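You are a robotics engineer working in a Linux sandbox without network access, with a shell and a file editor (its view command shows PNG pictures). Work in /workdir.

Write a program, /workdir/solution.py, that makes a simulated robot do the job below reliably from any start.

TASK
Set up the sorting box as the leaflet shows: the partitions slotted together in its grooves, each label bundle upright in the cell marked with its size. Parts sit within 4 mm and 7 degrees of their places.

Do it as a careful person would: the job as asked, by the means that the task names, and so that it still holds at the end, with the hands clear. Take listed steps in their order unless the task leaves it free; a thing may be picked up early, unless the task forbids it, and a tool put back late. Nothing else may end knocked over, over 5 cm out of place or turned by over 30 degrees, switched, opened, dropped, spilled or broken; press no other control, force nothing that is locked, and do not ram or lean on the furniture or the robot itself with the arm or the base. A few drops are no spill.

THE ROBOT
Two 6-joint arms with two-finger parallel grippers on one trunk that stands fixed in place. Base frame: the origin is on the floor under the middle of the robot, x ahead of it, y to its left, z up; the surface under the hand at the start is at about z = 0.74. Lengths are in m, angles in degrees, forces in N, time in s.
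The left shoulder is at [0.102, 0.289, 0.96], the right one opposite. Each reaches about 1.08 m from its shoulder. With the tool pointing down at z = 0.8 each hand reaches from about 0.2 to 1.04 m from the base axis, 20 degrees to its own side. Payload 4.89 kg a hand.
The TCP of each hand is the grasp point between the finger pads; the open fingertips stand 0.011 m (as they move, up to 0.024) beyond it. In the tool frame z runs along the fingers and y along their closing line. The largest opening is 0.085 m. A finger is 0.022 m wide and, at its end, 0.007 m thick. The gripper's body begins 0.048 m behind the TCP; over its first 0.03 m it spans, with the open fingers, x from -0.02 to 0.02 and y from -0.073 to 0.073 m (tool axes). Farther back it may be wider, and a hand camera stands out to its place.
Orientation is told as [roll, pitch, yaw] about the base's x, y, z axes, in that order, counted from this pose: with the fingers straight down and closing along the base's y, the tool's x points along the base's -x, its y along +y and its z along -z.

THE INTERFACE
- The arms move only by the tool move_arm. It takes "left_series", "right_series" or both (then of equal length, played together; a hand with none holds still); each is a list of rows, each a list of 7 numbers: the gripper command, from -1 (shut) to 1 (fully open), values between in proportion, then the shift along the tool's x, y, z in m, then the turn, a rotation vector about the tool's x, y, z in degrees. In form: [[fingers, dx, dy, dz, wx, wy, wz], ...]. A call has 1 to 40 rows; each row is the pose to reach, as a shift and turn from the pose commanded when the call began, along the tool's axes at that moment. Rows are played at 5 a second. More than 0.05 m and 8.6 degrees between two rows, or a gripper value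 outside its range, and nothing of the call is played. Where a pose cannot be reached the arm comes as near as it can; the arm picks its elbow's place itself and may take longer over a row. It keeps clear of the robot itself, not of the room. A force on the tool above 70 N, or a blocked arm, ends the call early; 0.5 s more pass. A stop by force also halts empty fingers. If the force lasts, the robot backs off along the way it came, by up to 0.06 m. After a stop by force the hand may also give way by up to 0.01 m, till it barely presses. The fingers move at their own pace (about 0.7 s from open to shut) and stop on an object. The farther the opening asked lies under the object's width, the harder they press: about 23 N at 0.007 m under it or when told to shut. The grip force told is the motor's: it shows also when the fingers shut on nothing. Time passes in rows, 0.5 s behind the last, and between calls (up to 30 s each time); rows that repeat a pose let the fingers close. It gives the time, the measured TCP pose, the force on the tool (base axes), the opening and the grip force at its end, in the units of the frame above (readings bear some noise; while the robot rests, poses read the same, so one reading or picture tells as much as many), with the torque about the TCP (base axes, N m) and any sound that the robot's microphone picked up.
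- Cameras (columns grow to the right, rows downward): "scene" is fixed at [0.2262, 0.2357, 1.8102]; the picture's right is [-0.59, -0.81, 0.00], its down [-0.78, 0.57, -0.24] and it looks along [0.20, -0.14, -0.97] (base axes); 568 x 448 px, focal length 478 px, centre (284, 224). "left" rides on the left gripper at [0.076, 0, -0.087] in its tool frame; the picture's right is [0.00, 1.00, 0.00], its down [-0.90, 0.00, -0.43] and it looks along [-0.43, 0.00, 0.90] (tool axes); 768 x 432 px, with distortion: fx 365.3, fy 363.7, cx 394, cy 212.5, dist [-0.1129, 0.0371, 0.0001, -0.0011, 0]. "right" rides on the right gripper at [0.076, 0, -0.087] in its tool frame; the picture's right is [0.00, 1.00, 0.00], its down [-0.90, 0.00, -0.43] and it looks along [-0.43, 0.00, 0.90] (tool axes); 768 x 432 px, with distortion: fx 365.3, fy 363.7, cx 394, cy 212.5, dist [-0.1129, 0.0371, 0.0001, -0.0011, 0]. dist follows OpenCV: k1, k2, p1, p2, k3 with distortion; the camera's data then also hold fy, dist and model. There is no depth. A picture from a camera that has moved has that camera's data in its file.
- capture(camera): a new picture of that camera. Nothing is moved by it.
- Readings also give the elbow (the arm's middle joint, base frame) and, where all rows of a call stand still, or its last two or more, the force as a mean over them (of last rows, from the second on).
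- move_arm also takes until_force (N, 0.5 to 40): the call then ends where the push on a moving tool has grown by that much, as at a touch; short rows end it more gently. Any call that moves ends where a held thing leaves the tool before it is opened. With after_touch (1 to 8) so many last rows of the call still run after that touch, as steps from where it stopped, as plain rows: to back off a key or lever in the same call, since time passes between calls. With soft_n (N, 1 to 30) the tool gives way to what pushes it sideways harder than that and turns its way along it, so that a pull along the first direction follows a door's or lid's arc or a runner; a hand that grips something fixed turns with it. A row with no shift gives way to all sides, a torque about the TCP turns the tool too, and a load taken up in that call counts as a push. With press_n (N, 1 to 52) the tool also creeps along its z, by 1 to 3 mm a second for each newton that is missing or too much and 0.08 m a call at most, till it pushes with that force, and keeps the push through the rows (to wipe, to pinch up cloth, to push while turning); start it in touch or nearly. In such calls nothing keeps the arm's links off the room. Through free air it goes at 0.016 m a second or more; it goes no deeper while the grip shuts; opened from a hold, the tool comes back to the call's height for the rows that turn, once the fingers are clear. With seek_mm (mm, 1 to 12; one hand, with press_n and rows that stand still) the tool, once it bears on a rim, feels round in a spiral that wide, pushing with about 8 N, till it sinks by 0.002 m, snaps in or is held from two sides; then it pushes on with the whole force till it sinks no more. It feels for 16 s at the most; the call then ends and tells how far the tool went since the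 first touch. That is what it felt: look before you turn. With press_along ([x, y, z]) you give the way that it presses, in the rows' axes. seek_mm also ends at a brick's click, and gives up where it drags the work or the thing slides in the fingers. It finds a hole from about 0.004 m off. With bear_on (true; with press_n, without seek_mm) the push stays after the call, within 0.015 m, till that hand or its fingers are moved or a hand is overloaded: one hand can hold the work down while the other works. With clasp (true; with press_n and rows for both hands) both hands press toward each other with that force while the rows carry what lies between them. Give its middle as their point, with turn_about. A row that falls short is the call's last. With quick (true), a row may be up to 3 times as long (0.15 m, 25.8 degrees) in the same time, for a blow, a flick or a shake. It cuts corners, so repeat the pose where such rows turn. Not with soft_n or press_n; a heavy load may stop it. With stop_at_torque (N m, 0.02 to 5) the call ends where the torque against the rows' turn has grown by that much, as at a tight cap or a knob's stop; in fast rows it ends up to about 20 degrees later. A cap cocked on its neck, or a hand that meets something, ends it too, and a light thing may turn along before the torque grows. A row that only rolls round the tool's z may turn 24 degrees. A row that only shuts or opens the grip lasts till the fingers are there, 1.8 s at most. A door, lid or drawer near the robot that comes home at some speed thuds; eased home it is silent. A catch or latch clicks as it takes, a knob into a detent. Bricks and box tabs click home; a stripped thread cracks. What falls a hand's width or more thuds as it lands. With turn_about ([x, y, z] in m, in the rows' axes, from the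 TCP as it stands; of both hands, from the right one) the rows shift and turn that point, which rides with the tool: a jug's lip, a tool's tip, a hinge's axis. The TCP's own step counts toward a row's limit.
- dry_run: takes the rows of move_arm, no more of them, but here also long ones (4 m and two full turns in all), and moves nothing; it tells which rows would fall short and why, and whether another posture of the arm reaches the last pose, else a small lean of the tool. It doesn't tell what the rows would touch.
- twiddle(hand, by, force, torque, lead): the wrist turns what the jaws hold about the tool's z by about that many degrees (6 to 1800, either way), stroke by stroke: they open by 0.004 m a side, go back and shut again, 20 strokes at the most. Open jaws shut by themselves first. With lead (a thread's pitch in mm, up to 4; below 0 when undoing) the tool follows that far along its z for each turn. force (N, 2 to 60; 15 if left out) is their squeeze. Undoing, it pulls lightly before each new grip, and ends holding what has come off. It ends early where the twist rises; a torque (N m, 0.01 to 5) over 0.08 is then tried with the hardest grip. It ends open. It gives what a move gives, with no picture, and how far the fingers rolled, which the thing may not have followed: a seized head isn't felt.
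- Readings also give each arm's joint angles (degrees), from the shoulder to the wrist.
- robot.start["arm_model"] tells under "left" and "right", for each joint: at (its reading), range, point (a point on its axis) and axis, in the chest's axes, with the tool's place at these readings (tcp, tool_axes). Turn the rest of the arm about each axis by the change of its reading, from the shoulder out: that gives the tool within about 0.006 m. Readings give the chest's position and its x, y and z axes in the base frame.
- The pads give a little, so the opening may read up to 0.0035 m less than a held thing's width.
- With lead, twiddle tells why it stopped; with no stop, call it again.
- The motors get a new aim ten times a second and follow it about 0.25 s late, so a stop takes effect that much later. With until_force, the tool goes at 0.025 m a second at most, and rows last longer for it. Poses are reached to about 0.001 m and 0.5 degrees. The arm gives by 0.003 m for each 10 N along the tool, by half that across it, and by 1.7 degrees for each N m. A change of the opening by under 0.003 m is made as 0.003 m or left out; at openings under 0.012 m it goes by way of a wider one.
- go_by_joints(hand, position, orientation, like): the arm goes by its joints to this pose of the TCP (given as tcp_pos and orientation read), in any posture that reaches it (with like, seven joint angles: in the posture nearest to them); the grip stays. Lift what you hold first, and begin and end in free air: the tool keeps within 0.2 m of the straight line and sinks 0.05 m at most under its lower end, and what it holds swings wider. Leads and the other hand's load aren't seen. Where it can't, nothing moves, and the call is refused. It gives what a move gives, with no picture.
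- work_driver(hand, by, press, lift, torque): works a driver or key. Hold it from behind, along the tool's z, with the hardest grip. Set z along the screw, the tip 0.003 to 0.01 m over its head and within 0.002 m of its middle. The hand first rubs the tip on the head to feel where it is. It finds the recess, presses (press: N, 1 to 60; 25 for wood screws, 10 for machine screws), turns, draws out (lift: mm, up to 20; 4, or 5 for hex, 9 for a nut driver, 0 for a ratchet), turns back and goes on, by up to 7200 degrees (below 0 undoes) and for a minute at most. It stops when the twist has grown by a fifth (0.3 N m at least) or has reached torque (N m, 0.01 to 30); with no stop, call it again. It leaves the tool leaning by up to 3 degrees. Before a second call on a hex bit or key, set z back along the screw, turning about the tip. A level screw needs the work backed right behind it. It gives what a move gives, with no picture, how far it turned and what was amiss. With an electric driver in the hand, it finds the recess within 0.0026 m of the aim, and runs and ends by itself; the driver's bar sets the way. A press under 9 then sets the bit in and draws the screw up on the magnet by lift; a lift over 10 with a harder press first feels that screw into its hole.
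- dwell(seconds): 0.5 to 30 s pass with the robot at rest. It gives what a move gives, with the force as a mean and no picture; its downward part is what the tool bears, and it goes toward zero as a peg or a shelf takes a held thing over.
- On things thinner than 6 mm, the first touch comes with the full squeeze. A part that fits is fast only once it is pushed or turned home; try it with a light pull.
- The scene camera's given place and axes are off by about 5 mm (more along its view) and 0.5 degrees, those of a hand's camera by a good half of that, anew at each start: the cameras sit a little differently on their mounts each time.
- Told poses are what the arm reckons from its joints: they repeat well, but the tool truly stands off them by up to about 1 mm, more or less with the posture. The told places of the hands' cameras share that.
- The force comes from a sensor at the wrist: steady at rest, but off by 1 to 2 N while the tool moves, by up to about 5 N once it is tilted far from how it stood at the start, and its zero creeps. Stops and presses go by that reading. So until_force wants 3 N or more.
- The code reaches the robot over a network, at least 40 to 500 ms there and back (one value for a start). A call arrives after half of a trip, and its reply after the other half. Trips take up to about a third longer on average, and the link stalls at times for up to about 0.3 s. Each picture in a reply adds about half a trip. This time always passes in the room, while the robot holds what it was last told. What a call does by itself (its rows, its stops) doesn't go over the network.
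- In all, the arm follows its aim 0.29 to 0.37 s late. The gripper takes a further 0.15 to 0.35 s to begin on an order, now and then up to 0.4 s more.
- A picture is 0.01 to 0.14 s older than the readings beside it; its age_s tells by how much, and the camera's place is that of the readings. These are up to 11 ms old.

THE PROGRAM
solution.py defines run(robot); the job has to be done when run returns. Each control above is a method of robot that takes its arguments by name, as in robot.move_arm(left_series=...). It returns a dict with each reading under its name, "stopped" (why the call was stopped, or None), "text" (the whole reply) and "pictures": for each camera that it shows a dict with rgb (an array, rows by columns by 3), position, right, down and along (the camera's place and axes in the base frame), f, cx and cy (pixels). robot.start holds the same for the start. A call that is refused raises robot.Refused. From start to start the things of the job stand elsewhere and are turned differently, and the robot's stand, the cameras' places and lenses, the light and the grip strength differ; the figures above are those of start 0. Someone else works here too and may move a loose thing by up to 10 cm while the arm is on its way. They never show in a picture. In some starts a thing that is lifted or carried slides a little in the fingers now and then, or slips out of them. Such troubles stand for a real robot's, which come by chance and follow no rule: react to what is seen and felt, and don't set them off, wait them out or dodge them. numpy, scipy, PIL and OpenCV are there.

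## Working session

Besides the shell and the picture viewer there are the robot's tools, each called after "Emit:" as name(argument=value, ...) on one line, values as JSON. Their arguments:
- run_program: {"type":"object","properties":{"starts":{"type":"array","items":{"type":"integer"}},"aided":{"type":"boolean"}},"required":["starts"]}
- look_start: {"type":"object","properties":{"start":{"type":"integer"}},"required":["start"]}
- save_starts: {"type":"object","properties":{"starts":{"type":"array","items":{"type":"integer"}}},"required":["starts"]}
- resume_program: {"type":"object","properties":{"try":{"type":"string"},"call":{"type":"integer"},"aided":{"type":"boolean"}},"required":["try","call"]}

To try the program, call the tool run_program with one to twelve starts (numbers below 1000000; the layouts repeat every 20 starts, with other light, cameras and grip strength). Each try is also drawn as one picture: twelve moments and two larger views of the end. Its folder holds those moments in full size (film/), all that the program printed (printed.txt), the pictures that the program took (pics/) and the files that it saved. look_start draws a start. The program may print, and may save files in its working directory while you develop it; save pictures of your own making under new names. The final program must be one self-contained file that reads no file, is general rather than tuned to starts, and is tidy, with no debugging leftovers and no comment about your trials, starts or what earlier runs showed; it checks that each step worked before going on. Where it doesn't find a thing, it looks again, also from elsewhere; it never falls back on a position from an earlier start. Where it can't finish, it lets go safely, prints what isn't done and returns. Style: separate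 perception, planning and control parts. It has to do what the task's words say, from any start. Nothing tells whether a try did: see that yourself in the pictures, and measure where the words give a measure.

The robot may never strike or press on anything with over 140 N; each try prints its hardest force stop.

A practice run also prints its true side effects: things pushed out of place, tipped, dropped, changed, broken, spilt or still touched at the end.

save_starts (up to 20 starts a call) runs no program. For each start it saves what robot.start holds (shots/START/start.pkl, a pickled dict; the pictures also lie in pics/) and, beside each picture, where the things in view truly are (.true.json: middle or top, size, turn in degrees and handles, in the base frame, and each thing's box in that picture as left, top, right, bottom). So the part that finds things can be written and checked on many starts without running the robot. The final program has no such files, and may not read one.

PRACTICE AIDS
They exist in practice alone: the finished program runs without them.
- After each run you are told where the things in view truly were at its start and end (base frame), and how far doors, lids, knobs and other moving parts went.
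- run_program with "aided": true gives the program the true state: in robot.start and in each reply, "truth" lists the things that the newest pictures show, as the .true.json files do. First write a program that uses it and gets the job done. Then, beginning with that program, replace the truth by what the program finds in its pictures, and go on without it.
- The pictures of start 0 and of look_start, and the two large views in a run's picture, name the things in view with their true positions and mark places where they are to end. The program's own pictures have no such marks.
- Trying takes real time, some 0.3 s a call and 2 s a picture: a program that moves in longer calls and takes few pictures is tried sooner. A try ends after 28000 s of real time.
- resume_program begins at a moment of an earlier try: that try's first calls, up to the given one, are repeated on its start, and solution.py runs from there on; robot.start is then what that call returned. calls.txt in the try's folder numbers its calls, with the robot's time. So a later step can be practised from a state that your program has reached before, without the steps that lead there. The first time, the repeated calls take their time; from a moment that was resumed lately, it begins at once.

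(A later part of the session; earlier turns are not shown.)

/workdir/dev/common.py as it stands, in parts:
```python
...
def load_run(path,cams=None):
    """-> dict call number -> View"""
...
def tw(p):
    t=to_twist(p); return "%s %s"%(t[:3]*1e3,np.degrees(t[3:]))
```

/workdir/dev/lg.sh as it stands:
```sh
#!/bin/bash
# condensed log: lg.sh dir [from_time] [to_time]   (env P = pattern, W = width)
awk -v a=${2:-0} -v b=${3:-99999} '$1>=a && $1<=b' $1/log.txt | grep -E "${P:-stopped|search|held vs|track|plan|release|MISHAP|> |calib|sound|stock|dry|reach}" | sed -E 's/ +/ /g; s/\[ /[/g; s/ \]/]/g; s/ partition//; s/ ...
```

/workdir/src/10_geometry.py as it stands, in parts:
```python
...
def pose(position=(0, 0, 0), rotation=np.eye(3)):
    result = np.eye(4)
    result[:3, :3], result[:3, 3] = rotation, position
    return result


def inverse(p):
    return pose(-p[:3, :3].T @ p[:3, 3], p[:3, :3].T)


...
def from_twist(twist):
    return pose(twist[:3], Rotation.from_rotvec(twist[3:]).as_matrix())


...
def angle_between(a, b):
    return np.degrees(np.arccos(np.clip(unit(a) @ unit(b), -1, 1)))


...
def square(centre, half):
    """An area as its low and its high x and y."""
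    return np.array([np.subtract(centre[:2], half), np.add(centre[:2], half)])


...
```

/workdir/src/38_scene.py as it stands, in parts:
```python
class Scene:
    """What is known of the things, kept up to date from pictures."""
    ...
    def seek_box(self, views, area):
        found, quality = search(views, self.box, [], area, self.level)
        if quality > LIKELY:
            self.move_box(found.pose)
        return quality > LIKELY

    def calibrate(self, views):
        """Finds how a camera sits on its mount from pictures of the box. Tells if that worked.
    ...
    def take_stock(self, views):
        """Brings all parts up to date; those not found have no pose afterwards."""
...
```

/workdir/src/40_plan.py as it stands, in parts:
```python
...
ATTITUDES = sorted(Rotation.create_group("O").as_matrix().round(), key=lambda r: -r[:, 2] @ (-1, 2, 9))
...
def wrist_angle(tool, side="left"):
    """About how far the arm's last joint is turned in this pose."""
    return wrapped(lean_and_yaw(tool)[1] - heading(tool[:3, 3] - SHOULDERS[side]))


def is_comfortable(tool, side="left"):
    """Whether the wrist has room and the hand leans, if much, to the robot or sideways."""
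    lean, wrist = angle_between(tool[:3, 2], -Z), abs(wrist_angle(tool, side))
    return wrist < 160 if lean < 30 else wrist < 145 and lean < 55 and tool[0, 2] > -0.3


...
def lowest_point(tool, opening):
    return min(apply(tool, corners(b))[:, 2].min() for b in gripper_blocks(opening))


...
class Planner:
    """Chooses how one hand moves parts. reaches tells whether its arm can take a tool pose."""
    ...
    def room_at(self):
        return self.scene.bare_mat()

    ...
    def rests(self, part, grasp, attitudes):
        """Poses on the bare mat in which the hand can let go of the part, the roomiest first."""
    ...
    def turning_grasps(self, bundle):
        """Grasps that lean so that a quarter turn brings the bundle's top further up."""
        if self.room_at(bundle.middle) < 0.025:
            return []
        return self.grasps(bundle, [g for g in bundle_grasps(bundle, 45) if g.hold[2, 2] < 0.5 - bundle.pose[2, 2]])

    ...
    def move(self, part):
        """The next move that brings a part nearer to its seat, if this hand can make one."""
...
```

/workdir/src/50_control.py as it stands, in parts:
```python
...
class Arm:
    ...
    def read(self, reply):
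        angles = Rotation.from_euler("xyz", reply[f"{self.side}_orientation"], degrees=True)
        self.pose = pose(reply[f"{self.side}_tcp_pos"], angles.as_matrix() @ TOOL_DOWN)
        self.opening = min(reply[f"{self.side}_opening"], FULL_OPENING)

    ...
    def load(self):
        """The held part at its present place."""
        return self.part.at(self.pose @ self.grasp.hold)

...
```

```bash
cd /workdir && ls runs | tail -12; cat dev/common.py; cat dev/t7.py; P='MISHAP|> |plan|dry' W=200 dev/lg.sh runs/014_start44 | head -90
```

```text
011_start43
011_start45
011_start46
011_start54
012_start43
013_start43
014_start43
014_start44
014_start45
014_start46
014_start48
014_start54
import sys,glob,pickle,time,os
os.chdir('/workdir')
exec(''.join(open(f).read() for f in sorted(glob.glob('/workdir/src/[0-9]*.py'))),globals())
np.set_printoptions(precision=2,suppress=True,linewidth=200)
DOWN_=np.diag([-1.,1,-1])
def toolpose(d,side='left'): return pose(d[side+'_tcp_pos'],Rotation.from_euler('xyz',d[side+'_orientation'],degrees=True).as_matrix()@DOWN_)
def load_survey(path,cam=None):
    S=pickle.load(open(path,'rb')); cam=cam or Camera()
    views=[View(d['pic'],cam,[(toolpose(d),gripper_blocks(min(d['left_opening'],0.085)))]) for d in S]
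    T={}
    for d in S:
        for t in d['truth']:
            if 'centre' in t and 'yaw' in t: T[(t['name'],tuple(np.round(t['centre'],2)))]=t
    return views,list(T.values()),cam
def draw(view,things,scale=2,others=(),crop=None):
    im=cv2.resize(np.clip(view.image,0,255).astype(np.uint8)[:,:,::-1],None,fx=scale,fy=scale,interpolation=cv2.INTER_CUBIC)
    for t in things:
        if t.pose is None: continue
        seen,p,_=visible_edges(view,t,[o for o in [*things,*others] if o.pose is not None])
        for u in view.project(p): cv2.circle(im,tuple(np.round(((u+0.5)*scale-0.5)*16).astype(int)),int(12),(255,0,255),-1,cv2.LINE_AA,4)
    return im[::-1,::-1].copy()
import json
def load_run(path,cams=None):
    """-> dict call number -> View"""
    cams=cams or {'left':Camera(),'right':Camera()}; out={}
    class Lazy(dict):
        def __missing__(s,n):
            c=caps[n]; f=sorted((g[:-5] for g in glob.glob(path+'/pics/*.json') if '/000_' not in g and 'true' not in g),key=lambda g:int(g.split('/')[-1].split('_')[0]))[list(caps).index(n)]
            pic=json.load(open(f+'.json')); pic['rgb']=cv2.imread(f+'.png')[:,:,::-1]
            s[n]=View(pic,cams[c['side']],[(p,gripper_blocks(o)) for p,o in c['hands']]); s[n].tool=c['hands'][0][0]; return s[n]
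    caps={c['n']:c for c in pickle.load(open(path+'/caps.pkl','rb'))}
    return Lazy(),list(caps),cams
def tw(p):
    t=to_twist(p); return "%s %s"%(t[:3]*1e3,np.degrees(t[3:]))
exec(open('/workdir/dev/common.py').read())
for run_ in sys.argv[1:]:
    V,ns,cams=load_run(run_)
    sc=Scene(); views=[V[n] for n in ns[:9]]; t0=time.time()
    sc.seek_box(views[:1],square((0.495,0),(0.275,0.35))); sc.calibrate(views)
    sc.take_stock(views[:5]+views[-1:]); print(run_,'stock %.1f'%(time.time()-t0),tw(sc.box.pose))
    pl=Planner(sc,'left',lambda t:True,collections.defaultdict(list))
    for part in sc.parts:
        t0=time.time(); m=pl.move(part)
        print(part.name,part.middle*1e3,'up %.1f'%part.pose[2,2],m and (tw(m.grasp.hold),round(m.grasp.width,3),round(m.grasp.opening,3),round(m.grasp.cost,1),m.rest is not None and tw(m.rest)),'%.1fs'%(time.time()-t0))
        if m is None:
            for o in obstacles(sc,part):
                m=pl.move_aside(o); print('   obstacle',o.name,m and (tw(m.grasp.hold),m.grasp.cost,tw(m.rest)))
        elif m.rest is not None:
            m=pl.move(part.at(m.rest)); print('   then',m and (tw(m.grasp.hold),m.grasp.cost,m.rest is not None and tw(m.rest)))
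    for part in sc.parts[:2]:
        g=pl.move(part) and pl.move(part).grasp
        if g: t0=time.time(); r=next(pl.rests(part,g,ATTITUDES),None); print('aside',part.name,r is not None and tw(r),time.time()-t0)
for part in sc.parts[:2]:
    print([ (lambda h: h and int(h[1].hold[:3,3]@h[1].hold[:3,0]*-1e3))(handover(part,g)) for g in fallen_partition_grasps(part)])
 34.3 #20 dry left hand would fall short: row 7, 8 (row 7: joint 6 at its end (1 is at the shoulder); short by 0.008 m and 129.0 degrees; another posture of the arm
 34.3 #21 dry left hand would fall short: row 7, 8 (row 7: joint 6 at its end (1 is at the shoulder); short by 0.008 m and 129.0 degrees; another posture of the arm
 34.3 #22 dry left hand would fall short: row 7, 8 (row 7: joint 6 at its end (1 is at the shoulder); short by 0.008 m and 129.0 degrees; another posture of the arm
 74.9 > install long
 74.9 > look_at long
 90.9 #36 dry left hand would fall short: row 8, 9, 10 (row 8: joint 6 at its end (1 is at the shoulder); short by 0.001 m and 80.0 degrees; another posture of the 
 90.9 plan left long ('grasp', '[0. 0. 44.4] [180. 0. 0.]', 3, 23, 'cost 4.5', False)
 90.9 > pick left long
 106.8 > insert
 136.8 > install left cross
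 136.8 > look_at left cross
 154.5 plan left left cross ('grasp', '[0. 0. 59.4] [0. 180. 0.]', 3, 23, 'cost 0.9', False)
 154.5 > pick left left cross
 172.9 > insert
 205.1 > install right cross
 205.1 > look_at right cross
 220.0 plan left right cross ('grasp', '[0. 0. 59.4] [0. 180. 0.]', 3, 23, 'cost 0.9', False)
 220.0 > pick left right cross
 237.3 > insert
 269.4 > install S
 269.4 > look_at S
 287.6 plan left S ('grasp', '[0. 0. 34.7] [180. -0. 0.]', 30, 50, 'cost 0.1', False)
 287.6 > pick left S
 300.6 > insert
 333.7 > install M
 333.7 > look_at M
 351.1 plan left M ('grasp', '[0. 0. 34.7] [180. -0. 0.]', 30, 50, 'cost 0.6', False)
 351.1 > pick left M
 363.8 > insert
 398.6 > install L
 398.6 > look_at L
 407.6 #181 dry left hand would fall short: row 7, 8 (row 7: joint 6 at its end (1 is at the shoulder); short by 0.013 m and 122.0 degrees; another posture of the arm
 407.6 #182 dry left hand would fall short: row 7, 8 (row 7: joint 6 at its end (1 is at the shoulder); short by 0.009 m and 120.0 degrees; another posture of the arm
 407.6 #183 dry left hand would fall short: row 7, 8 (row 7: joint 6 at its end (1 is at the shoulder); short by 0.005 m and 117.0 degrees; another posture of the arm
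 436.6 plan left L ('grasp', '[-7. 0. 34.7] [180. -0. 0.]', 30, 50, 'cost 5.7', False)
 436.6 > pick left L
 456.8 > insert
 491.6 > install XL
 491.6 > look_at XL
 499.8 #222 dry left hand would fall short: row 7, 8 (row 7: joint 6 at its end (1 is at the shoulder); short by 0.006 m and 139.0 degrees; another posture of the arm
 499.8 #223 dry left hand would fall short: row 7, 8 (row 7: joint 6 at its end (1 is at the shoulder); short by 0.004 m and 136.0 degrees; another posture of the arm
 499.8 #224 dry left hand would fall short: row 7, 8 (row 7: joint 6 at its end (1 is at the shoulder); short by 0.002 m and 133.0 degrees; another posture of the arm
 508.1 plan left XL ('grasp', '[0. 0. 34.7] [180. -0. 0.]', 30, 50, 'cost 0.4', False)
 508.1 > pick left XL
 522.4 > insert
 554.9 > install XXL
 554.9 > search_for XXL
 554.9 > survey
 717.2 > look_at XXL
 730.0 plan left XXL ('grasp', '[0. 0. 21.4] [-69.3 -69.3 69.3]', 42, 62, 'cost 2.9', '[391.8 -164.5 764.3] [0. 127.3 127.3]')
 730.0 > pick left XXL
 749.5 > set_down left
 772.6 > look_at XXL
 783.7 plan left XXL ('grasp', '[0. 0. 21.4] [-69.3 69.3 -69.3]', 42, 62, 'cost 2.4', '[391.8 -164.5 764.3] [0. 127.3 127.3]')
 783.7 > pick left XXL
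 806.1 > set_down left
 822.0 > look_at XXL
 828.3 #378 dry left hand would fall short: row 8, 9, 10, 11 (row 8: joint 6 at its end (1 is at the shoulder); short by 0.002 m and 51.0 degrees; another posture of 
 828.3 #381 dry left hand would fall short: row 8, 9, 10, 11 (row 8: joint 6 at its end (1 is at the shoulder); short by 0.002 m and 51.0 degrees; another posture of 
 828.3 #382 dry left hand would fall short: row 8, 9, 10, 11 (row 8: joint 6 at its end (1 is at the shoulder); short by 0.001 m and 50.0 degrees; another posture of 
 828.3 plan left XXL ('grasp', '[0. 0. 21.4] [-69.3 69.3 -69.3]', 42, 62, 'cost 2.4', '[391.8 -164.5 764.3] [0. 127.3 127.3]')
 828.3 > pick left XXL
 850.5 > set_down left
 866.5 > look_at XXL
 872.9 plan left XXL ('grasp', '[0. 0. 21.4] [69.3 69.3 69.3]', 42, 62, 'cost 2.4', '[391.8 -164.5 764.3] [-90. -0. -0.]')
 872.9 > pick left XXL
 894.9 > set_down left
 910.7 > look_at XXL
 916.9 plan left XXL ('grasp', '[0. 0. 21.4] [69.3 69.3 69.3]', 42, 62, 'cost 2.4', '[391.8 -164.5 764.3] [-90. -0. -0.]')
 916.9 > pick left XXL
 938.9 > set_down left
 954.8 > look_at XXL
 961.3 #456 dry left hand would fall short: row 9, 10, 11, 12 (row 9: joint 6 at its end (1 is at the shoulder); short by 0.001 m and 51.0 degrees; another posture of
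 961.3 #459 dry left hand would fall short: row 9, 10, 11, 12 (row 9: joint 6 at its end (1 is at the shoulder); short by 0.002 m and 51.0 degrees; another posture of
 961.3 #460 dry left hand would fall short: row 9, 10, 11, 12 (row 9: joint 6 at its end (1 is at the shoulder); short by 0.001 m and 50.0 degrees; another posture of
 961.3 plan left XXL ('grasp', '[0. 0. 21.4] [69.3 69.3 69.3]', 42, 62, 'cost 2.4', '[391.8 -164.5 764.3] [-90. -0. -0.]')
 961.3 > pick left XXL
 983.7 > set_down left
 999.3 > look_at XXL
1005.6 plan left XXL ('grasp', '[0. 0. 21.4] [69.3 69.3 69.3]', 42, 62, 'cost 2.4', '[391.8 -164.5 764.3] [-90. -0. -0.]')
1005.6 > pick left XXL
1027.3 > set_down left
1043.1 > look_at XXL
1049.4 #509 dry left hand would fall short: row 9, 10, 11, 12 (row 9: joint 6 at its end (1 is at the shoulder); short by 0.002 m and 51.0 degrees; another posture of
1049.4 #512 dry left hand would fall short: row 9, 10, 11, 12 (row 9: joint 6 at its end (1 is at the shoulder); short by 0.003 m and 51.0 degrees; another posture of
1049.4 #513 dry left hand would fall short: row 9, 10, 11, 12 (row 9: joint 6 at its end (1 is at the shoulder); short by 0.001 m and 51.0 degrees; another posture of
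1049.4 plan left XXL ('grasp', '[0. 0. 21.4] [69.3 69.3 69.3]', 42, 62, 'cost 2.4', '[391.8 -164.5 764.3] [-90. -0. -0.]')
1049.4 > pick left XXL
1072.1 > set_down left
1087.9 > look_at XXL
```

```bash
cd /workdir && awk '$1>=554 && $1<=790' runs/014_start44/log.txt | grep -vE "#[0-9]+ (l|r) rows" | sed -E 's/ +/ /g' | cut -c1-170 | head -120; grep -E "stock|search " runs/014_start44/log.txt | head -20 | cut -c1-150
```

```text
 554.9 #249 capture left
 554.9 #250 capture right
 554.9 follow box q0.86 [-0. -0.1 -0. ] [-0. 0. 0.]
 554.9 follow bundle XL q0.73 [-0.6 -0.6 -0.2] [-0.7 -0.3 0.4]
 554.9 track bundle XL True seated True [-0.6 -0.6 -0.2] [-0.7 -0.3 0.4] dbg30
 554.9 > install bundle XXL
 554.9 > search_for bundle XXL
 554.9 > survey
 570.5 #255 capture left
 570.5 search box q0.75 [432.1 5.4 749.2] [ 0. -0.1 -90. ]
 573.5 #257 capture left
 575.8 #259 capture left
 578.6 #261 capture left
 583.1 #263 capture left
 590.2 #266 capture left
 590.2 follow box q0.91 [-0. -0.3 0.1] [ 0. 0. -0.]
 590.2 follow long partition q0.82 [0.4 0.3 0.1] [-0.5 0.2 -0.1]
 590.2 follow left cross partition q0.83 [-0.5 0.2 0.3] [ 0.3 -0.2 -0.7]
 590.2 follow right cross partition q0.85 [-0.1 0. -0.5] [-0.2 0.3 0.1]
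 590.2 follow bundle S q0.75 [ 0.3 -0.3 -0.2] [-0.6 -0.3 0.2]
 590.2 follow bundle M q0.85 [-0.3 -0.3 -0.7] [-0.2 0.1 -0.7]
 590.2 follow bundle L q0.86 [-0.1 0.3 -1. ] [ 0.8 -0.2 -0.1]
 590.2 follow bundle XL q0.83 [-0. 0.2 -0.3] [ 0.5 -0.2 0.4]
 590.2 follow bundle XXXL q1.00 [-0.1 0.3 -0.4] [-0.1 0.1 0. ]
 590.2 search bundle XXL q0.68 [ 233.7 -210.7 754.8] [57.3 85.5 83.9]
 590.2 stock dbg31 missing ['bundle XXL']
 607.8 #270 capture left
 611.6 #272 capture left
 615.3 #274 capture left
 615.3 search_fallen bundle XXL q-0.06 [385.9 22. 804.1] [-39.7 93.5 41.1] dbg32
 626.4 #278 capture left
 630.5 #280 capture left
 634.4 #282 capture left
 634.4 search_fallen bundle XXL q0.04 [412.1 74.6 822.1] [114.7 40.7 97.3] dbg33
 644.5 #286 capture left
 648.2 #288 capture left
 651.9 #290 capture left
 651.9 search_fallen bundle XXL q-0.06 [416.7 -56.4 832.7] [-112.7 27.9 100.6] dbg34
 660.7 #294 capture left
 664.3 #296 capture left
 668.3 #298 capture left
 668.3 search_fallen bundle XXL q0.00 None dbg35
 676.2 #302 capture left
 680.1 #304 capture left
 683.9 #306 capture left
 683.9 search_fallen bundle XXL q0.07 [386. 64.7 838.9] [ 2. -79.3 -1.2] dbg36
 693.5 #310 capture left
 697.2 #312 capture left
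 701.1 #314 capture left
 701.1 search_fallen bundle XXL q0.07 [401. 82. 791.6] [-114.1 51.1 -93.8] dbg37
 709.9 #318 capture left
 713.6 #320 capture left
 717.2 #322 capture left
 717.2 search_fallen bundle XXL q1.01 [ 234.6 -210.2 755.5] [57.2 84.8 84.5] dbg38
 717.2 > look_at bundle XXL
 726.5 #326 capture left
 730.0 #328 capture left
 730.0 follow bundle XXL q1.05 [ 0. -0.9 0.3] [-0.6 -0.3 -0.4]
 730.0 track bundle XXL True seated False [ 215.7 -179.7 -30.6] [88.4 16.4 16.7] dbg39
 730.0 plan left bundle XXL ('grasp', '[ 0. 0. 21.4] [-69.3 -69.3 69.3]', 42, 62, 'cost 2.9', '[ 391.8 -164.5 764.3] [ 0. 127.3 127.3]')
 730.0 > pick left bundle XXL
 749.5 > set_down left
 772.6 > look_at bundle XXL
 779.8 #349 capture left
 783.7 #351 capture left
 783.7 follow bundle XXL q1.08 [-0.6 -0.2 0.4] [ 0.5 -0. -0. ]
 783.7 track bundle XXL True seated False [-169.6 21.5 -21.3] [69.7 69.5 69.1] dbg40
 783.7 plan left bundle XXL ('grasp', '[ 0. 0. 21.4] [-69.3 69.3 -69.3]', 42, 62, 'cost 2.4', '[ 391.8 -164.5 764.3] [ 0. 127.3 127.3]')
 783.7 > pick left bundle XXL
   7.5    search box q0.99 [433.3   5.8 746.8] [  0.1  -0.1 -89.6]
  34.3    search bundle S q0.83 [545.6  32.4 773. ] [ -0.9  -0.2 154.6]
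  34.3    search bundle M q0.99 [ 558.8 -156.8  772.7] [ -0.9  -0.5 108.3]
  34.3    search bundle L q0.84 [ 502.6 -222.9  772.9] [-0.6 -0.2 72.2]
  34.3    search bundle XL q0.96 [ 416.7 -123.8  773. ] [-0.3 -0.  89.4]
  34.3    search bundle XXL q0.68 [ 234.1 -210.6  755.2] [57.3 85.5 83.9]
  34.3    search bundle XXXL q1.01 [316.4  -2.9 773.4] [ 0.2  0.7 59.4]
  34.3    search long partition q0.95 [505.3 168.5 749.6] [ 0.2 -0.  90. ]
  34.3    search left cross partition q0.91 [355.2 168.2 750.3] [-0.   0.2 90. ]
  34.3    search right cross partition q0.88 [430.2 168.3 750. ] [ 0.   0.3 90. ]
  34.3   stock dbg1 missing ['bundle XXL']
 570.5    search box q0.75 [432.1   5.4 749.2] [  0.   -0.1 -90. ]
 590.2    search bundle XXL q0.68 [ 233.7 -210.7  754.8] [57.3 85.5 83.9]
 590.2   stock dbg31 missing ['bundle XXL']
```

```bash
cd /workdir && cat > dev/t8.py <<'EOF'
exec(open('/workdir/dev/common.py').read())
run_='runs/014_start44'
V,ns,cams=load_run(run_)
sc=Scene(); views=[V[n] for n in ns[:9]]
sc.seek_box(views[:1],square((0.495,0),(0.275,0.35))); sc.calibrate(views)
sc.take_stock(views[:5]+views[-1:])
sc.overview=[V[n] for n in (255,257,259,261,263,266)]
for p in sc.parts[:7]: p.pose=sc.box.pose@p.seat
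part=sc.parts[7]
part.pose=from_twist(np.r_[.3918,-.1645,.7643,np.radians([0,127.3,127.3])])
pl=Planner(sc,'left',lambda t:True,collections.defaultdict(list))
print('room',pl.room_at(part.middle))
gs=list(pl.turning_grasps(part)); 
for g in gs[:6]:
    print(tw(g.hold),g.cost,g.opening, 'tool',tw(part.pose@inverse(g.hold)), wrist_angle(part.pose@inverse(g.hold)))
    higher = [r for r in ATTITUDES if r[2, 2] > part.pose[2, 2] + 0.5]
    for r in higher:
        for pl_ in ((.39,-.16),(.5,-.2),(.55,0.03)):
            p=pose((*pl_,.773),r); t=p@inverse(g.hold)
            print('    ',pl_,'lean %.0f'%angle_between(t[:3,2],-Z),'wrist %.0f'%wrist_angle(t),'x %.2f'%t[0,2],is_comfortable(t),'low %.1f'%((lowest_point(t,g.width)-sc.level)*1e3))
    print([tw(r) for r in itertools.islice(pl.rests(part,g,higher),2)])
    break
print(pl.move(part))
im=np.array([[pl.room_at(np.array([x,y])) for y in np.arange(.3,-.3,-.02)] for x in np.arange(.7,.2,-.02)])
print((im*1e3).astype(int))
EOF
python dev/t8.py
```

```text
room 0.06685
[ 0.    0.   26.66] [-84.92  35.18  35.18] 2.516502286537798 0.068 tool [ 372.96 -164.51  783.16] [ -0.02 135.02   0.01] 59.163579331910626
     (0.39, -0.16) lean 90 wrist 15 x 0.71 False low -40.4
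     (0.5, -0.2) lean 90 wrist 8 x 0.71 False low -40.4
     (0.55, 0.03) lean 90 wrist -12 x 0.71 False low -40.4
     (0.39, -0.16) lean 90 wrist -171 x -0.71 False low -40.4
     (0.5, -0.2) lean 90 wrist -177 x -0.71 False low -40.4
     (0.55, 0.03) lean 90 wrist 162 x -0.71 False low -40.4
     (0.39, -0.16) lean 90 wrist -77 x 0.71 False low -40.4
     (0.5, -0.2) lean 90 wrist -84 x 0.71 False low -40.4
     (0.55, 0.03) lean 90 wrist -106 x 0.71 False low -40.4
     (0.39, -0.16) lean 90 wrist 102 x -0.71 False low -40.4
     (0.5, -0.2) lean 90 wrist 96 x -0.71 False low -40.4
     (0.55, 0.03) lean 90 wrist 76 x -0.71 False low -40.4
[]
Move(side='left', grasp=Grasp(hold=array([[-0.  ,  0.  ,  1.  ,  0.  ],
       [-1.  , -0.  , -0.  ,  0.  ],
       [ 0.  , -1.  ,  0.  ,  0.02],
       [ 0.  ,  0.  ,  0.  ,  1.  ]]), width=np.float64(0.042), cost=np.float64(2.353560201753114), sink=0, opening=np.float64(0.062)), rest=array([[-1.  ,  0.  ,  0.  ,  0.39],
       [ 0.  ,  0.  ,  1.  , -0.16],
       [ 0.  ,  1.  ,  0.  ,  0.76],
       [ 0.  ,  0.  ,  0.  ,  1.  ]]))
[[ 0  0  0  0  0  0  0  0  0  0  0  0  0  0  0  0  0  0  0  0  0  0  0  0  0  0  0  0  0  0]
 [ 0  0  0  0  0  0  0  0  0  0  0  0  0  0  0  0  0  0  0  0  0  0  0  0  0  0  0  0  0  0]
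 [ 0  0  0  0  0  0  0  0  0  0  0  0  0  0  0  0  0  0  0  0  0  0  0  0  0  0  0  0  0  0]
 [ 0  0  0  0  0  0  0  0  0  0  0  0  0  0  0  0  0  0  0  0  0  0  0  0  0  0  0  0  0  0]
 [ 0  0  0  0  0  0  0  0  0  0  0  0  0  0  0  0  0  0  0  0  0  0  0  0  0  0  0  0  0  0]
 [ 0  0  0  0  0  0  0  0  0  0  0  0  0  0  0  0  0  0  0  0  0  0  0  0  0  0  0  0  0  0]
 [ 0  0  0  0  0  0  0  0  0  0  0  0  0  0  0  0  0  0  0  0  0  0  0  0  0  0  0  0  0  0]
 [ 0  0  0  4  4  4  4  4  4  4  4  4  4  4  4  4  4  4  4  4  4  4  4  4  4  4  4  0  0  0]
 [ 0  0  0 14 19 19 19 19 19 19 23 23 23 23 23 23 23 23 23 23 23 23 23 23 23 23 14  0  0  0]
 [ 0  0  0 11  0  0  0  0  0  0 11 30 38 38 38 38 38 38 38 42 42 42 42 42 42 33 14  0  0  0]
 [ 0  0  0  9  0  0  0  0  0  0  9 19 19 19 19 19 19 19 19 23 34 53 62 62 52 33 14  0  0  0]
 [ 0  0  0 14 14 14 14 14 14 14 16  0  0  0  0  0  0  0  0  6 25 45 64 71 52 33 14  0  0  0]
 [ 0  0  0 14 32 21 19 19 21 32 14  0  0  0  0  0  0  0  0  4 23 42 62 71 52 33 14  0  0  0]
 [ 0  0  0 14 21  4  0  0  4 21 14  0  0  0  0  0  0  0  0  4 23 42 62 71 52 33 14  0  0  0]
 [ 0  0  0 14 21  4  0  0  4 21 14  0  0  0  0  0  0  0  0  4 23 42 62 71 52 33 14  0  0  0]
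 [ 0  0  0 14 32 21 19 19 21 32 14  0  0  0  0  0  0  0  0  4 23 42 62 71 52 33 14  0  0  0]
 [ 0  0  0 14 27 16 14 14 16 27 18  4  4  4  4  4  4  4  4 11 28 47 66 71 52 33 14  0  0  0]
 [ 0  0  0 14 19  0  0  0  0 19 32 23 23 23 23 23 23 23 23 28 39 55 71 71 52 33 14  0  0  0]
 [ 0  0  0 14 23  6  4  4  6 23 42 42 42 30 13  4 11 25 41 47 52 52 52 52 52 33 14  0  0  0]
 [ 0  0  0 14 33 25 23 23 25 33 33 33 33 23  4  0  0 14 33 33 33 33 33 33 33 33 14  0  0  0]
 [ 0  0  0 13 14 14 14 14 14 14 14 14 14 14 11  0  4 14 14 14 14 14 14 14 14 14 13  0  0  0]
 [ 0  0  0  0  0  0  0  0  0  0  0  0  0  0  0  0  0  0  0  0  0  0  0  0  0  0  0  0  0  0]
 [ 0  0  0  0  0  0  0  0  0  0  0  0  0  0  0  0  0  0  0  0  0  0  0  0  0  0  0  0  0  0]
 [ 0  0  0  0  0  0  0  0  0  0  0  0  0  0  0  0  0  0  0  0  0  0  0  0  0  0  0  0  0  0]
 [ 0  0  0  0  0  0  0  0  0  0  0  0  0  0  0  0  0  0  0  0  0  0  0  0  0  0  0  0  0  0]]
```

View /workdir/start0/pics/000_scene.png

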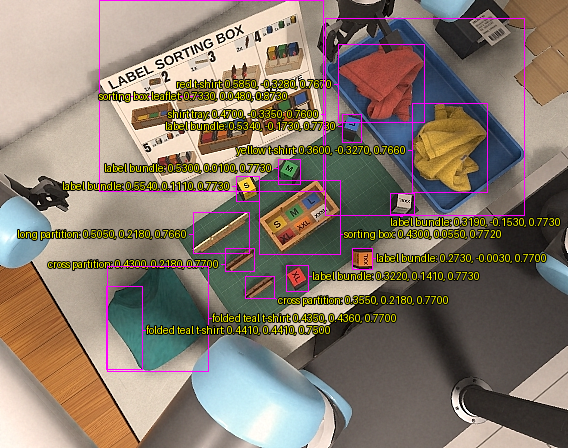

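```bash
cd /workdir && ls runs/014_start45 | grep -v dbg_; ls runs/014_start45/film; python - <<'EOF'
import json,glob
f=sorted(glob.glob('shots/0/pics/*scene*true.json'))[0]
d=json.load(open(f))
for t in (d if isinstance(d,list) else d.get('things',d)): print({k:v for k,v in t.items() if k not in('box',)})
EOF
```

```text
calls.txt
caps.pkl
film
film.png
fits.pkl
log.txt
pics
printed.txt
solution.py
00_0s.png
01_62s.png
02_102s.png
03_174s.png
04_243s.png
05_338s.png
06_473s.png
07_657s.png
08_868s.png
09_1098s.png
10_1291s.png
11_1443s.png
{'name': 'long partition', 'centre': [0.505, 0.218, 0.766], 'size': [0.146, 0.003, 0.034], 'yaw': -90.0, 'tilt': 0, 'foot_top_z': [0.749, 0.783]}
{'name': 'cross partition', 'centre': [0.43, 0.218, 0.77], 'size': [0.074, 0.003, 0.043], 'yaw': -90.0, 'tilt': 0, 'foot_top_z': [0.749, 0.792]}
{'name': 'cross partition', 'centre': [0.355, 0.218, 0.77], 'size': [0.074, 0.003, 0.043], 'yaw': -90.0, 'tilt': 0, 'foot_top_z': [0.749, 0.792]}
{'name': 'label bundle', 'centre': [0.554, 0.111, 0.773], 'size': [0.042, 0.03, 0.048], 'yaw': -98.0, 'tilt': 0, 'foot_top_z': [0.749, 0.797]}
{'name': 'label bundle', 'centre': [0.53, 0.01, 0.773], 'size': [0.042, 0.03, 0.048], 'yaw': -154.0, 'tilt': 0, 'foot_top_z': [0.749, 0.797]}
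{'name': 'label bundle', 'centre': [0.534, -0.173, 0.773], 'size': [0.042, 0.03, 0.048], 'yaw': -54.0, 'tilt': 0, 'foot_top_z': [0.749, 0.797]}
{'name': 'label bundle', 'centre': [0.322, 0.141, 0.773], 'size': [0.042, 0.03, 0.048], 'yaw': 175.0, 'tilt': 0, 'foot_top_z': [0.749, 0.797]}
{'name': 'label bundle', 'centre': [0.273, -0.003, 0.77], 'size': [0.042, 0.03, 0.048], 'yaw': -35.0, 'tilt': 18, 'foot_top_z': [0.74, 0.801]}
{'name': 'label bundle', 'centre': [0.319, -0.153, 0.773], 'size': [0.042, 0.03, 0.048], 'yaw': 45.0, 'tilt': 0, 'foot_top_z': [0.749, 0.797]}
{'name': 'red t-shirt', 'centre': [0.585, -0.328, 0.767], 'corners': [[0.48, -0.321, 0.746], [0.626, -0.441, 0.748], [0.683, -0.251, 0.758], [0.529, -0.229, 0.767]], 'top_z': 0.804, 'own_corners': [[0.674, -0.308, 0.746], [0.604, -0.249, 0.759], [0.53, -0.24, 0.755], [0.62, -0.429, 0.745]], 'lies_open': 0.24, 'neck': [0.478, -0.295, 0.758]}
{'name': 'folded teal t-shirt', 'centre': [0.435, 0.436, 0.77], 'size': [0.18, 0.199, 0.02], 'yaw': -89.0, 'tilt': 0, 'foot_top_z': [0.76, 0.781]}
{'name': 'folded teal t-shirt', 'centre': [0.441, 0.441, 0.75], 'size': [0.18, 0.199, 0.02], 'yaw': -91.0, 'tilt': 0, 'foot_top_z': [0.737, 0.762]}
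{'name': 'sorting box leaflet', 'centre': [0.733, 0.048, 0.873], 'size': [0.42, 0.193, 0.265], 'yaw': -100.0, 'tilt': 0, 'foot_top_z': [0.74, 1.005]}
{'name': 'shirt tray', 'centre': [0.47, -0.335, 0.76], 'size': [0.244, 0.456, 0.04], 'yaw': -90.0, 'tilt': 0, 'foot_top_z': [0.74, 0.78]}
{'name': 'sorting box', 'centre': [0.43, 0.055, 0.772], 'size': [0.159, 0.087, 0.046], 'yaw': -90.0, 'tilt': 0, 'foot_top_z': [0.749, 0.795]}
{'name': 'yellow t-shirt', 'centre': [0.36, -0.327, 0.766], 'corners': [[0.253, -0.31, 0.752], [0.379, -0.434, 0.757], [0.467, -0.382, 0.754], [0.361, -0.237, 0.77]], 'top_z': 0.805, 'own_corners': [[0.416, -0.282, 0.76], [0.413, -0.314, 0.745], [0.357, -0.299, 0.745], [0.414, -0.431, 0.745]], 'lies_open': 0.23, 'neck': [0.326, -0.343, 0.748]}
```

```bash
cd /workdir && python - <<'EOF'
import json,glob,numpy as np
for s in range(20):
    T={}
    for f in sorted(glob.glob(f'shots/{s}/pics/*true.json')):
        d=json.load(open(f))
        for t in (d if isinstance(d,list) else d.get('things',d)): T[(t['name'],tuple(t.get('centre',())))]=t
    T=list(T.values())
    b=np.array([t for t in T if t['name']=='sorting box'][0]['centre'])
    l=[t for t in T if 'leaflet' in t['name']][0]
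    bs=np.array([t['centre'] for t in T if t['name']=='label bundle'])
    tr=[t for t in T if 'tray' in t['name']]
    print(s,b[:2],'leaflet',np.round(l['centre']-b,3)[:2],l['yaw'],l['size'],'maxbundle',np.round((bs-b)[bs[:,0].argmax()][:2],3),'tray',[ (np.round(t['centre']-b,2)[:2],t['yaw']) for t in tr], sorted({t['name'] for t in T if t['name'] not in('sorting box','label bundle','long partition','cross partition','sorting box leaflet','shirt tray') and 'shirt' not in t['name']}))
EOF
```

```text
0 [0.43  0.055] leaflet [ 0.303 -0.007] -100.0 [0.42, 0.193, 0.265] maxbundle [0.124 0.056] tray [(array([ 0.04, -0.39]), -90.0)] []
1 [ 0.43  -0.045] leaflet [0.307 0.062] -98.0 [0.42, 0.193, 0.265] maxbundle [ 0.124 -0.08 ] tray [(array([ 0.04, -0.39]), -90.0)] []
2 [0.53  0.005] leaflet [0.281 0.069] -93.0 [0.42, 0.193, 0.265] maxbundle [ 0.172 -0.171] tray [(array([ 0.04, -0.39]), -90.0)] []
3 [ 0.43  -0.095] leaflet [ 0.312 -0.016] -96.0 [0.42, 0.193, 0.265] maxbundle [ 0.109 -0.084] tray [(array([ 0.04, -0.39]), -90.0)] ['sorting board']
4 [0.43  0.005] leaflet [0.281 0.036] -94.0 [0.42, 0.193, 0.265] maxbundle [ 0.128 -0.162] tray [(array([ 0.04, -0.39]), -90.0)] ['sorting board']
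5 [0.48  0.105] leaflet [0.313 0.005] -80.0 [0.42, 0.193, 0.265] maxbundle [ 0.118 -0.049] tray [(array([ 0.04, -0.39]), -90.0)] ['sorting board']
6 [0.48  0.005] leaflet [ 0.308 -0.021] -83.0 [0.42, 0.193, 0.265] maxbundle [0.117 0.113] tray [(array([ 0.04, -0.39]), -90.0)] []
7 [0.48  0.055] leaflet [ 0.28  -0.019] -98.0 [0.42, 0.193, 0.265] maxbundle [ 0.092 -0.151] tray [(array([ 0.04, -0.39]), -90.0)] ['sorting board']
8 [ 0.43  -0.045] leaflet [ 0.286 -0.026] -83.0 [0.42, 0.193, 0.265] maxbundle [ 0.128 -0.149] tray [(array([ 0.04, -0.39]), -90.0)] ['sorting board']
9 [0.43  0.005] leaflet [0.278 0.058] -95.0 [0.42, 0.193, 0.265] maxbundle [0.121 0.051] tray [(array([ 0.04, -0.39]), -90.0)] ['sorting board']
10 [ 0.43  -0.045] leaflet [ 0.297 -0.022] -96.0 [0.42, 0.193, 0.265] maxbundle [ 0.102 -0.15 ] tray [(array([ 0.04, -0.39]), -90.0)] ['sorting board']
11 [ 0.53  -0.045] leaflet [ 0.315 -0.006] -92.0 [0.42, 0.193, 0.265] maxbundle [0.128 0.007] tray [(array([ 0.04, -0.39]), -90.0)] ['sorting board']
12 [ 0.48  -0.045] leaflet [0.312 0.001] -97.0 [0.42, 0.193, 0.265] maxbundle [ 0.132 -0.036] tray [(array([ 0.04, -0.39]), -90.0)] ['sorting board']
13 [0.48  0.005] leaflet [0.261 0.049] -89.0 [0.42, 0.193, 0.265] maxbundle [ 0.107 -0.052] tray [(array([ 0.04, -0.39]), -90.0)] []
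14 [0.48  0.005] leaflet [ 0.285 -0.038] -92.0 [0.42, 0.193, 0.265] maxbundle [ 0.117 -0.142] tray [(array([ 0.04, -0.39]), -90.0)] []
15 [0.43  0.005] leaflet [ 0.317 -0.017] -77.0 [0.42, 0.193, 0.265] maxbundle [0.124 0.146] tray [(array([ 0.04, -0.39]), -90.0)] []
16 [0.48  0.055] leaflet [0.276 0.022] -92.0 [0.42, 0.193, 0.265] maxbundle [ 0.11  -0.062] tray [(array([ 0.04, -0.39]), -90.0)] ['sorting board']
17 [0.48  0.005] leaflet [0.291 0.007] -102.0 [0.42, 0.193, 0.265] maxbundle [0.113 0.024] tray [(array([ 0.04, -0.39]), -90.0)] []Traceback (most recent call last):
  File "<stdin>", line 9, in <module>
IndexError: list index out of range
```

```bash
cd /workdir && python -c "
from PIL import Image
im=Image.open('runs/014_start45/film/03_174s.png'); print(im.size)"; cp runs/014_start45/film/03_174s.png tmp/v.png
```

```text
(640, 400)
```

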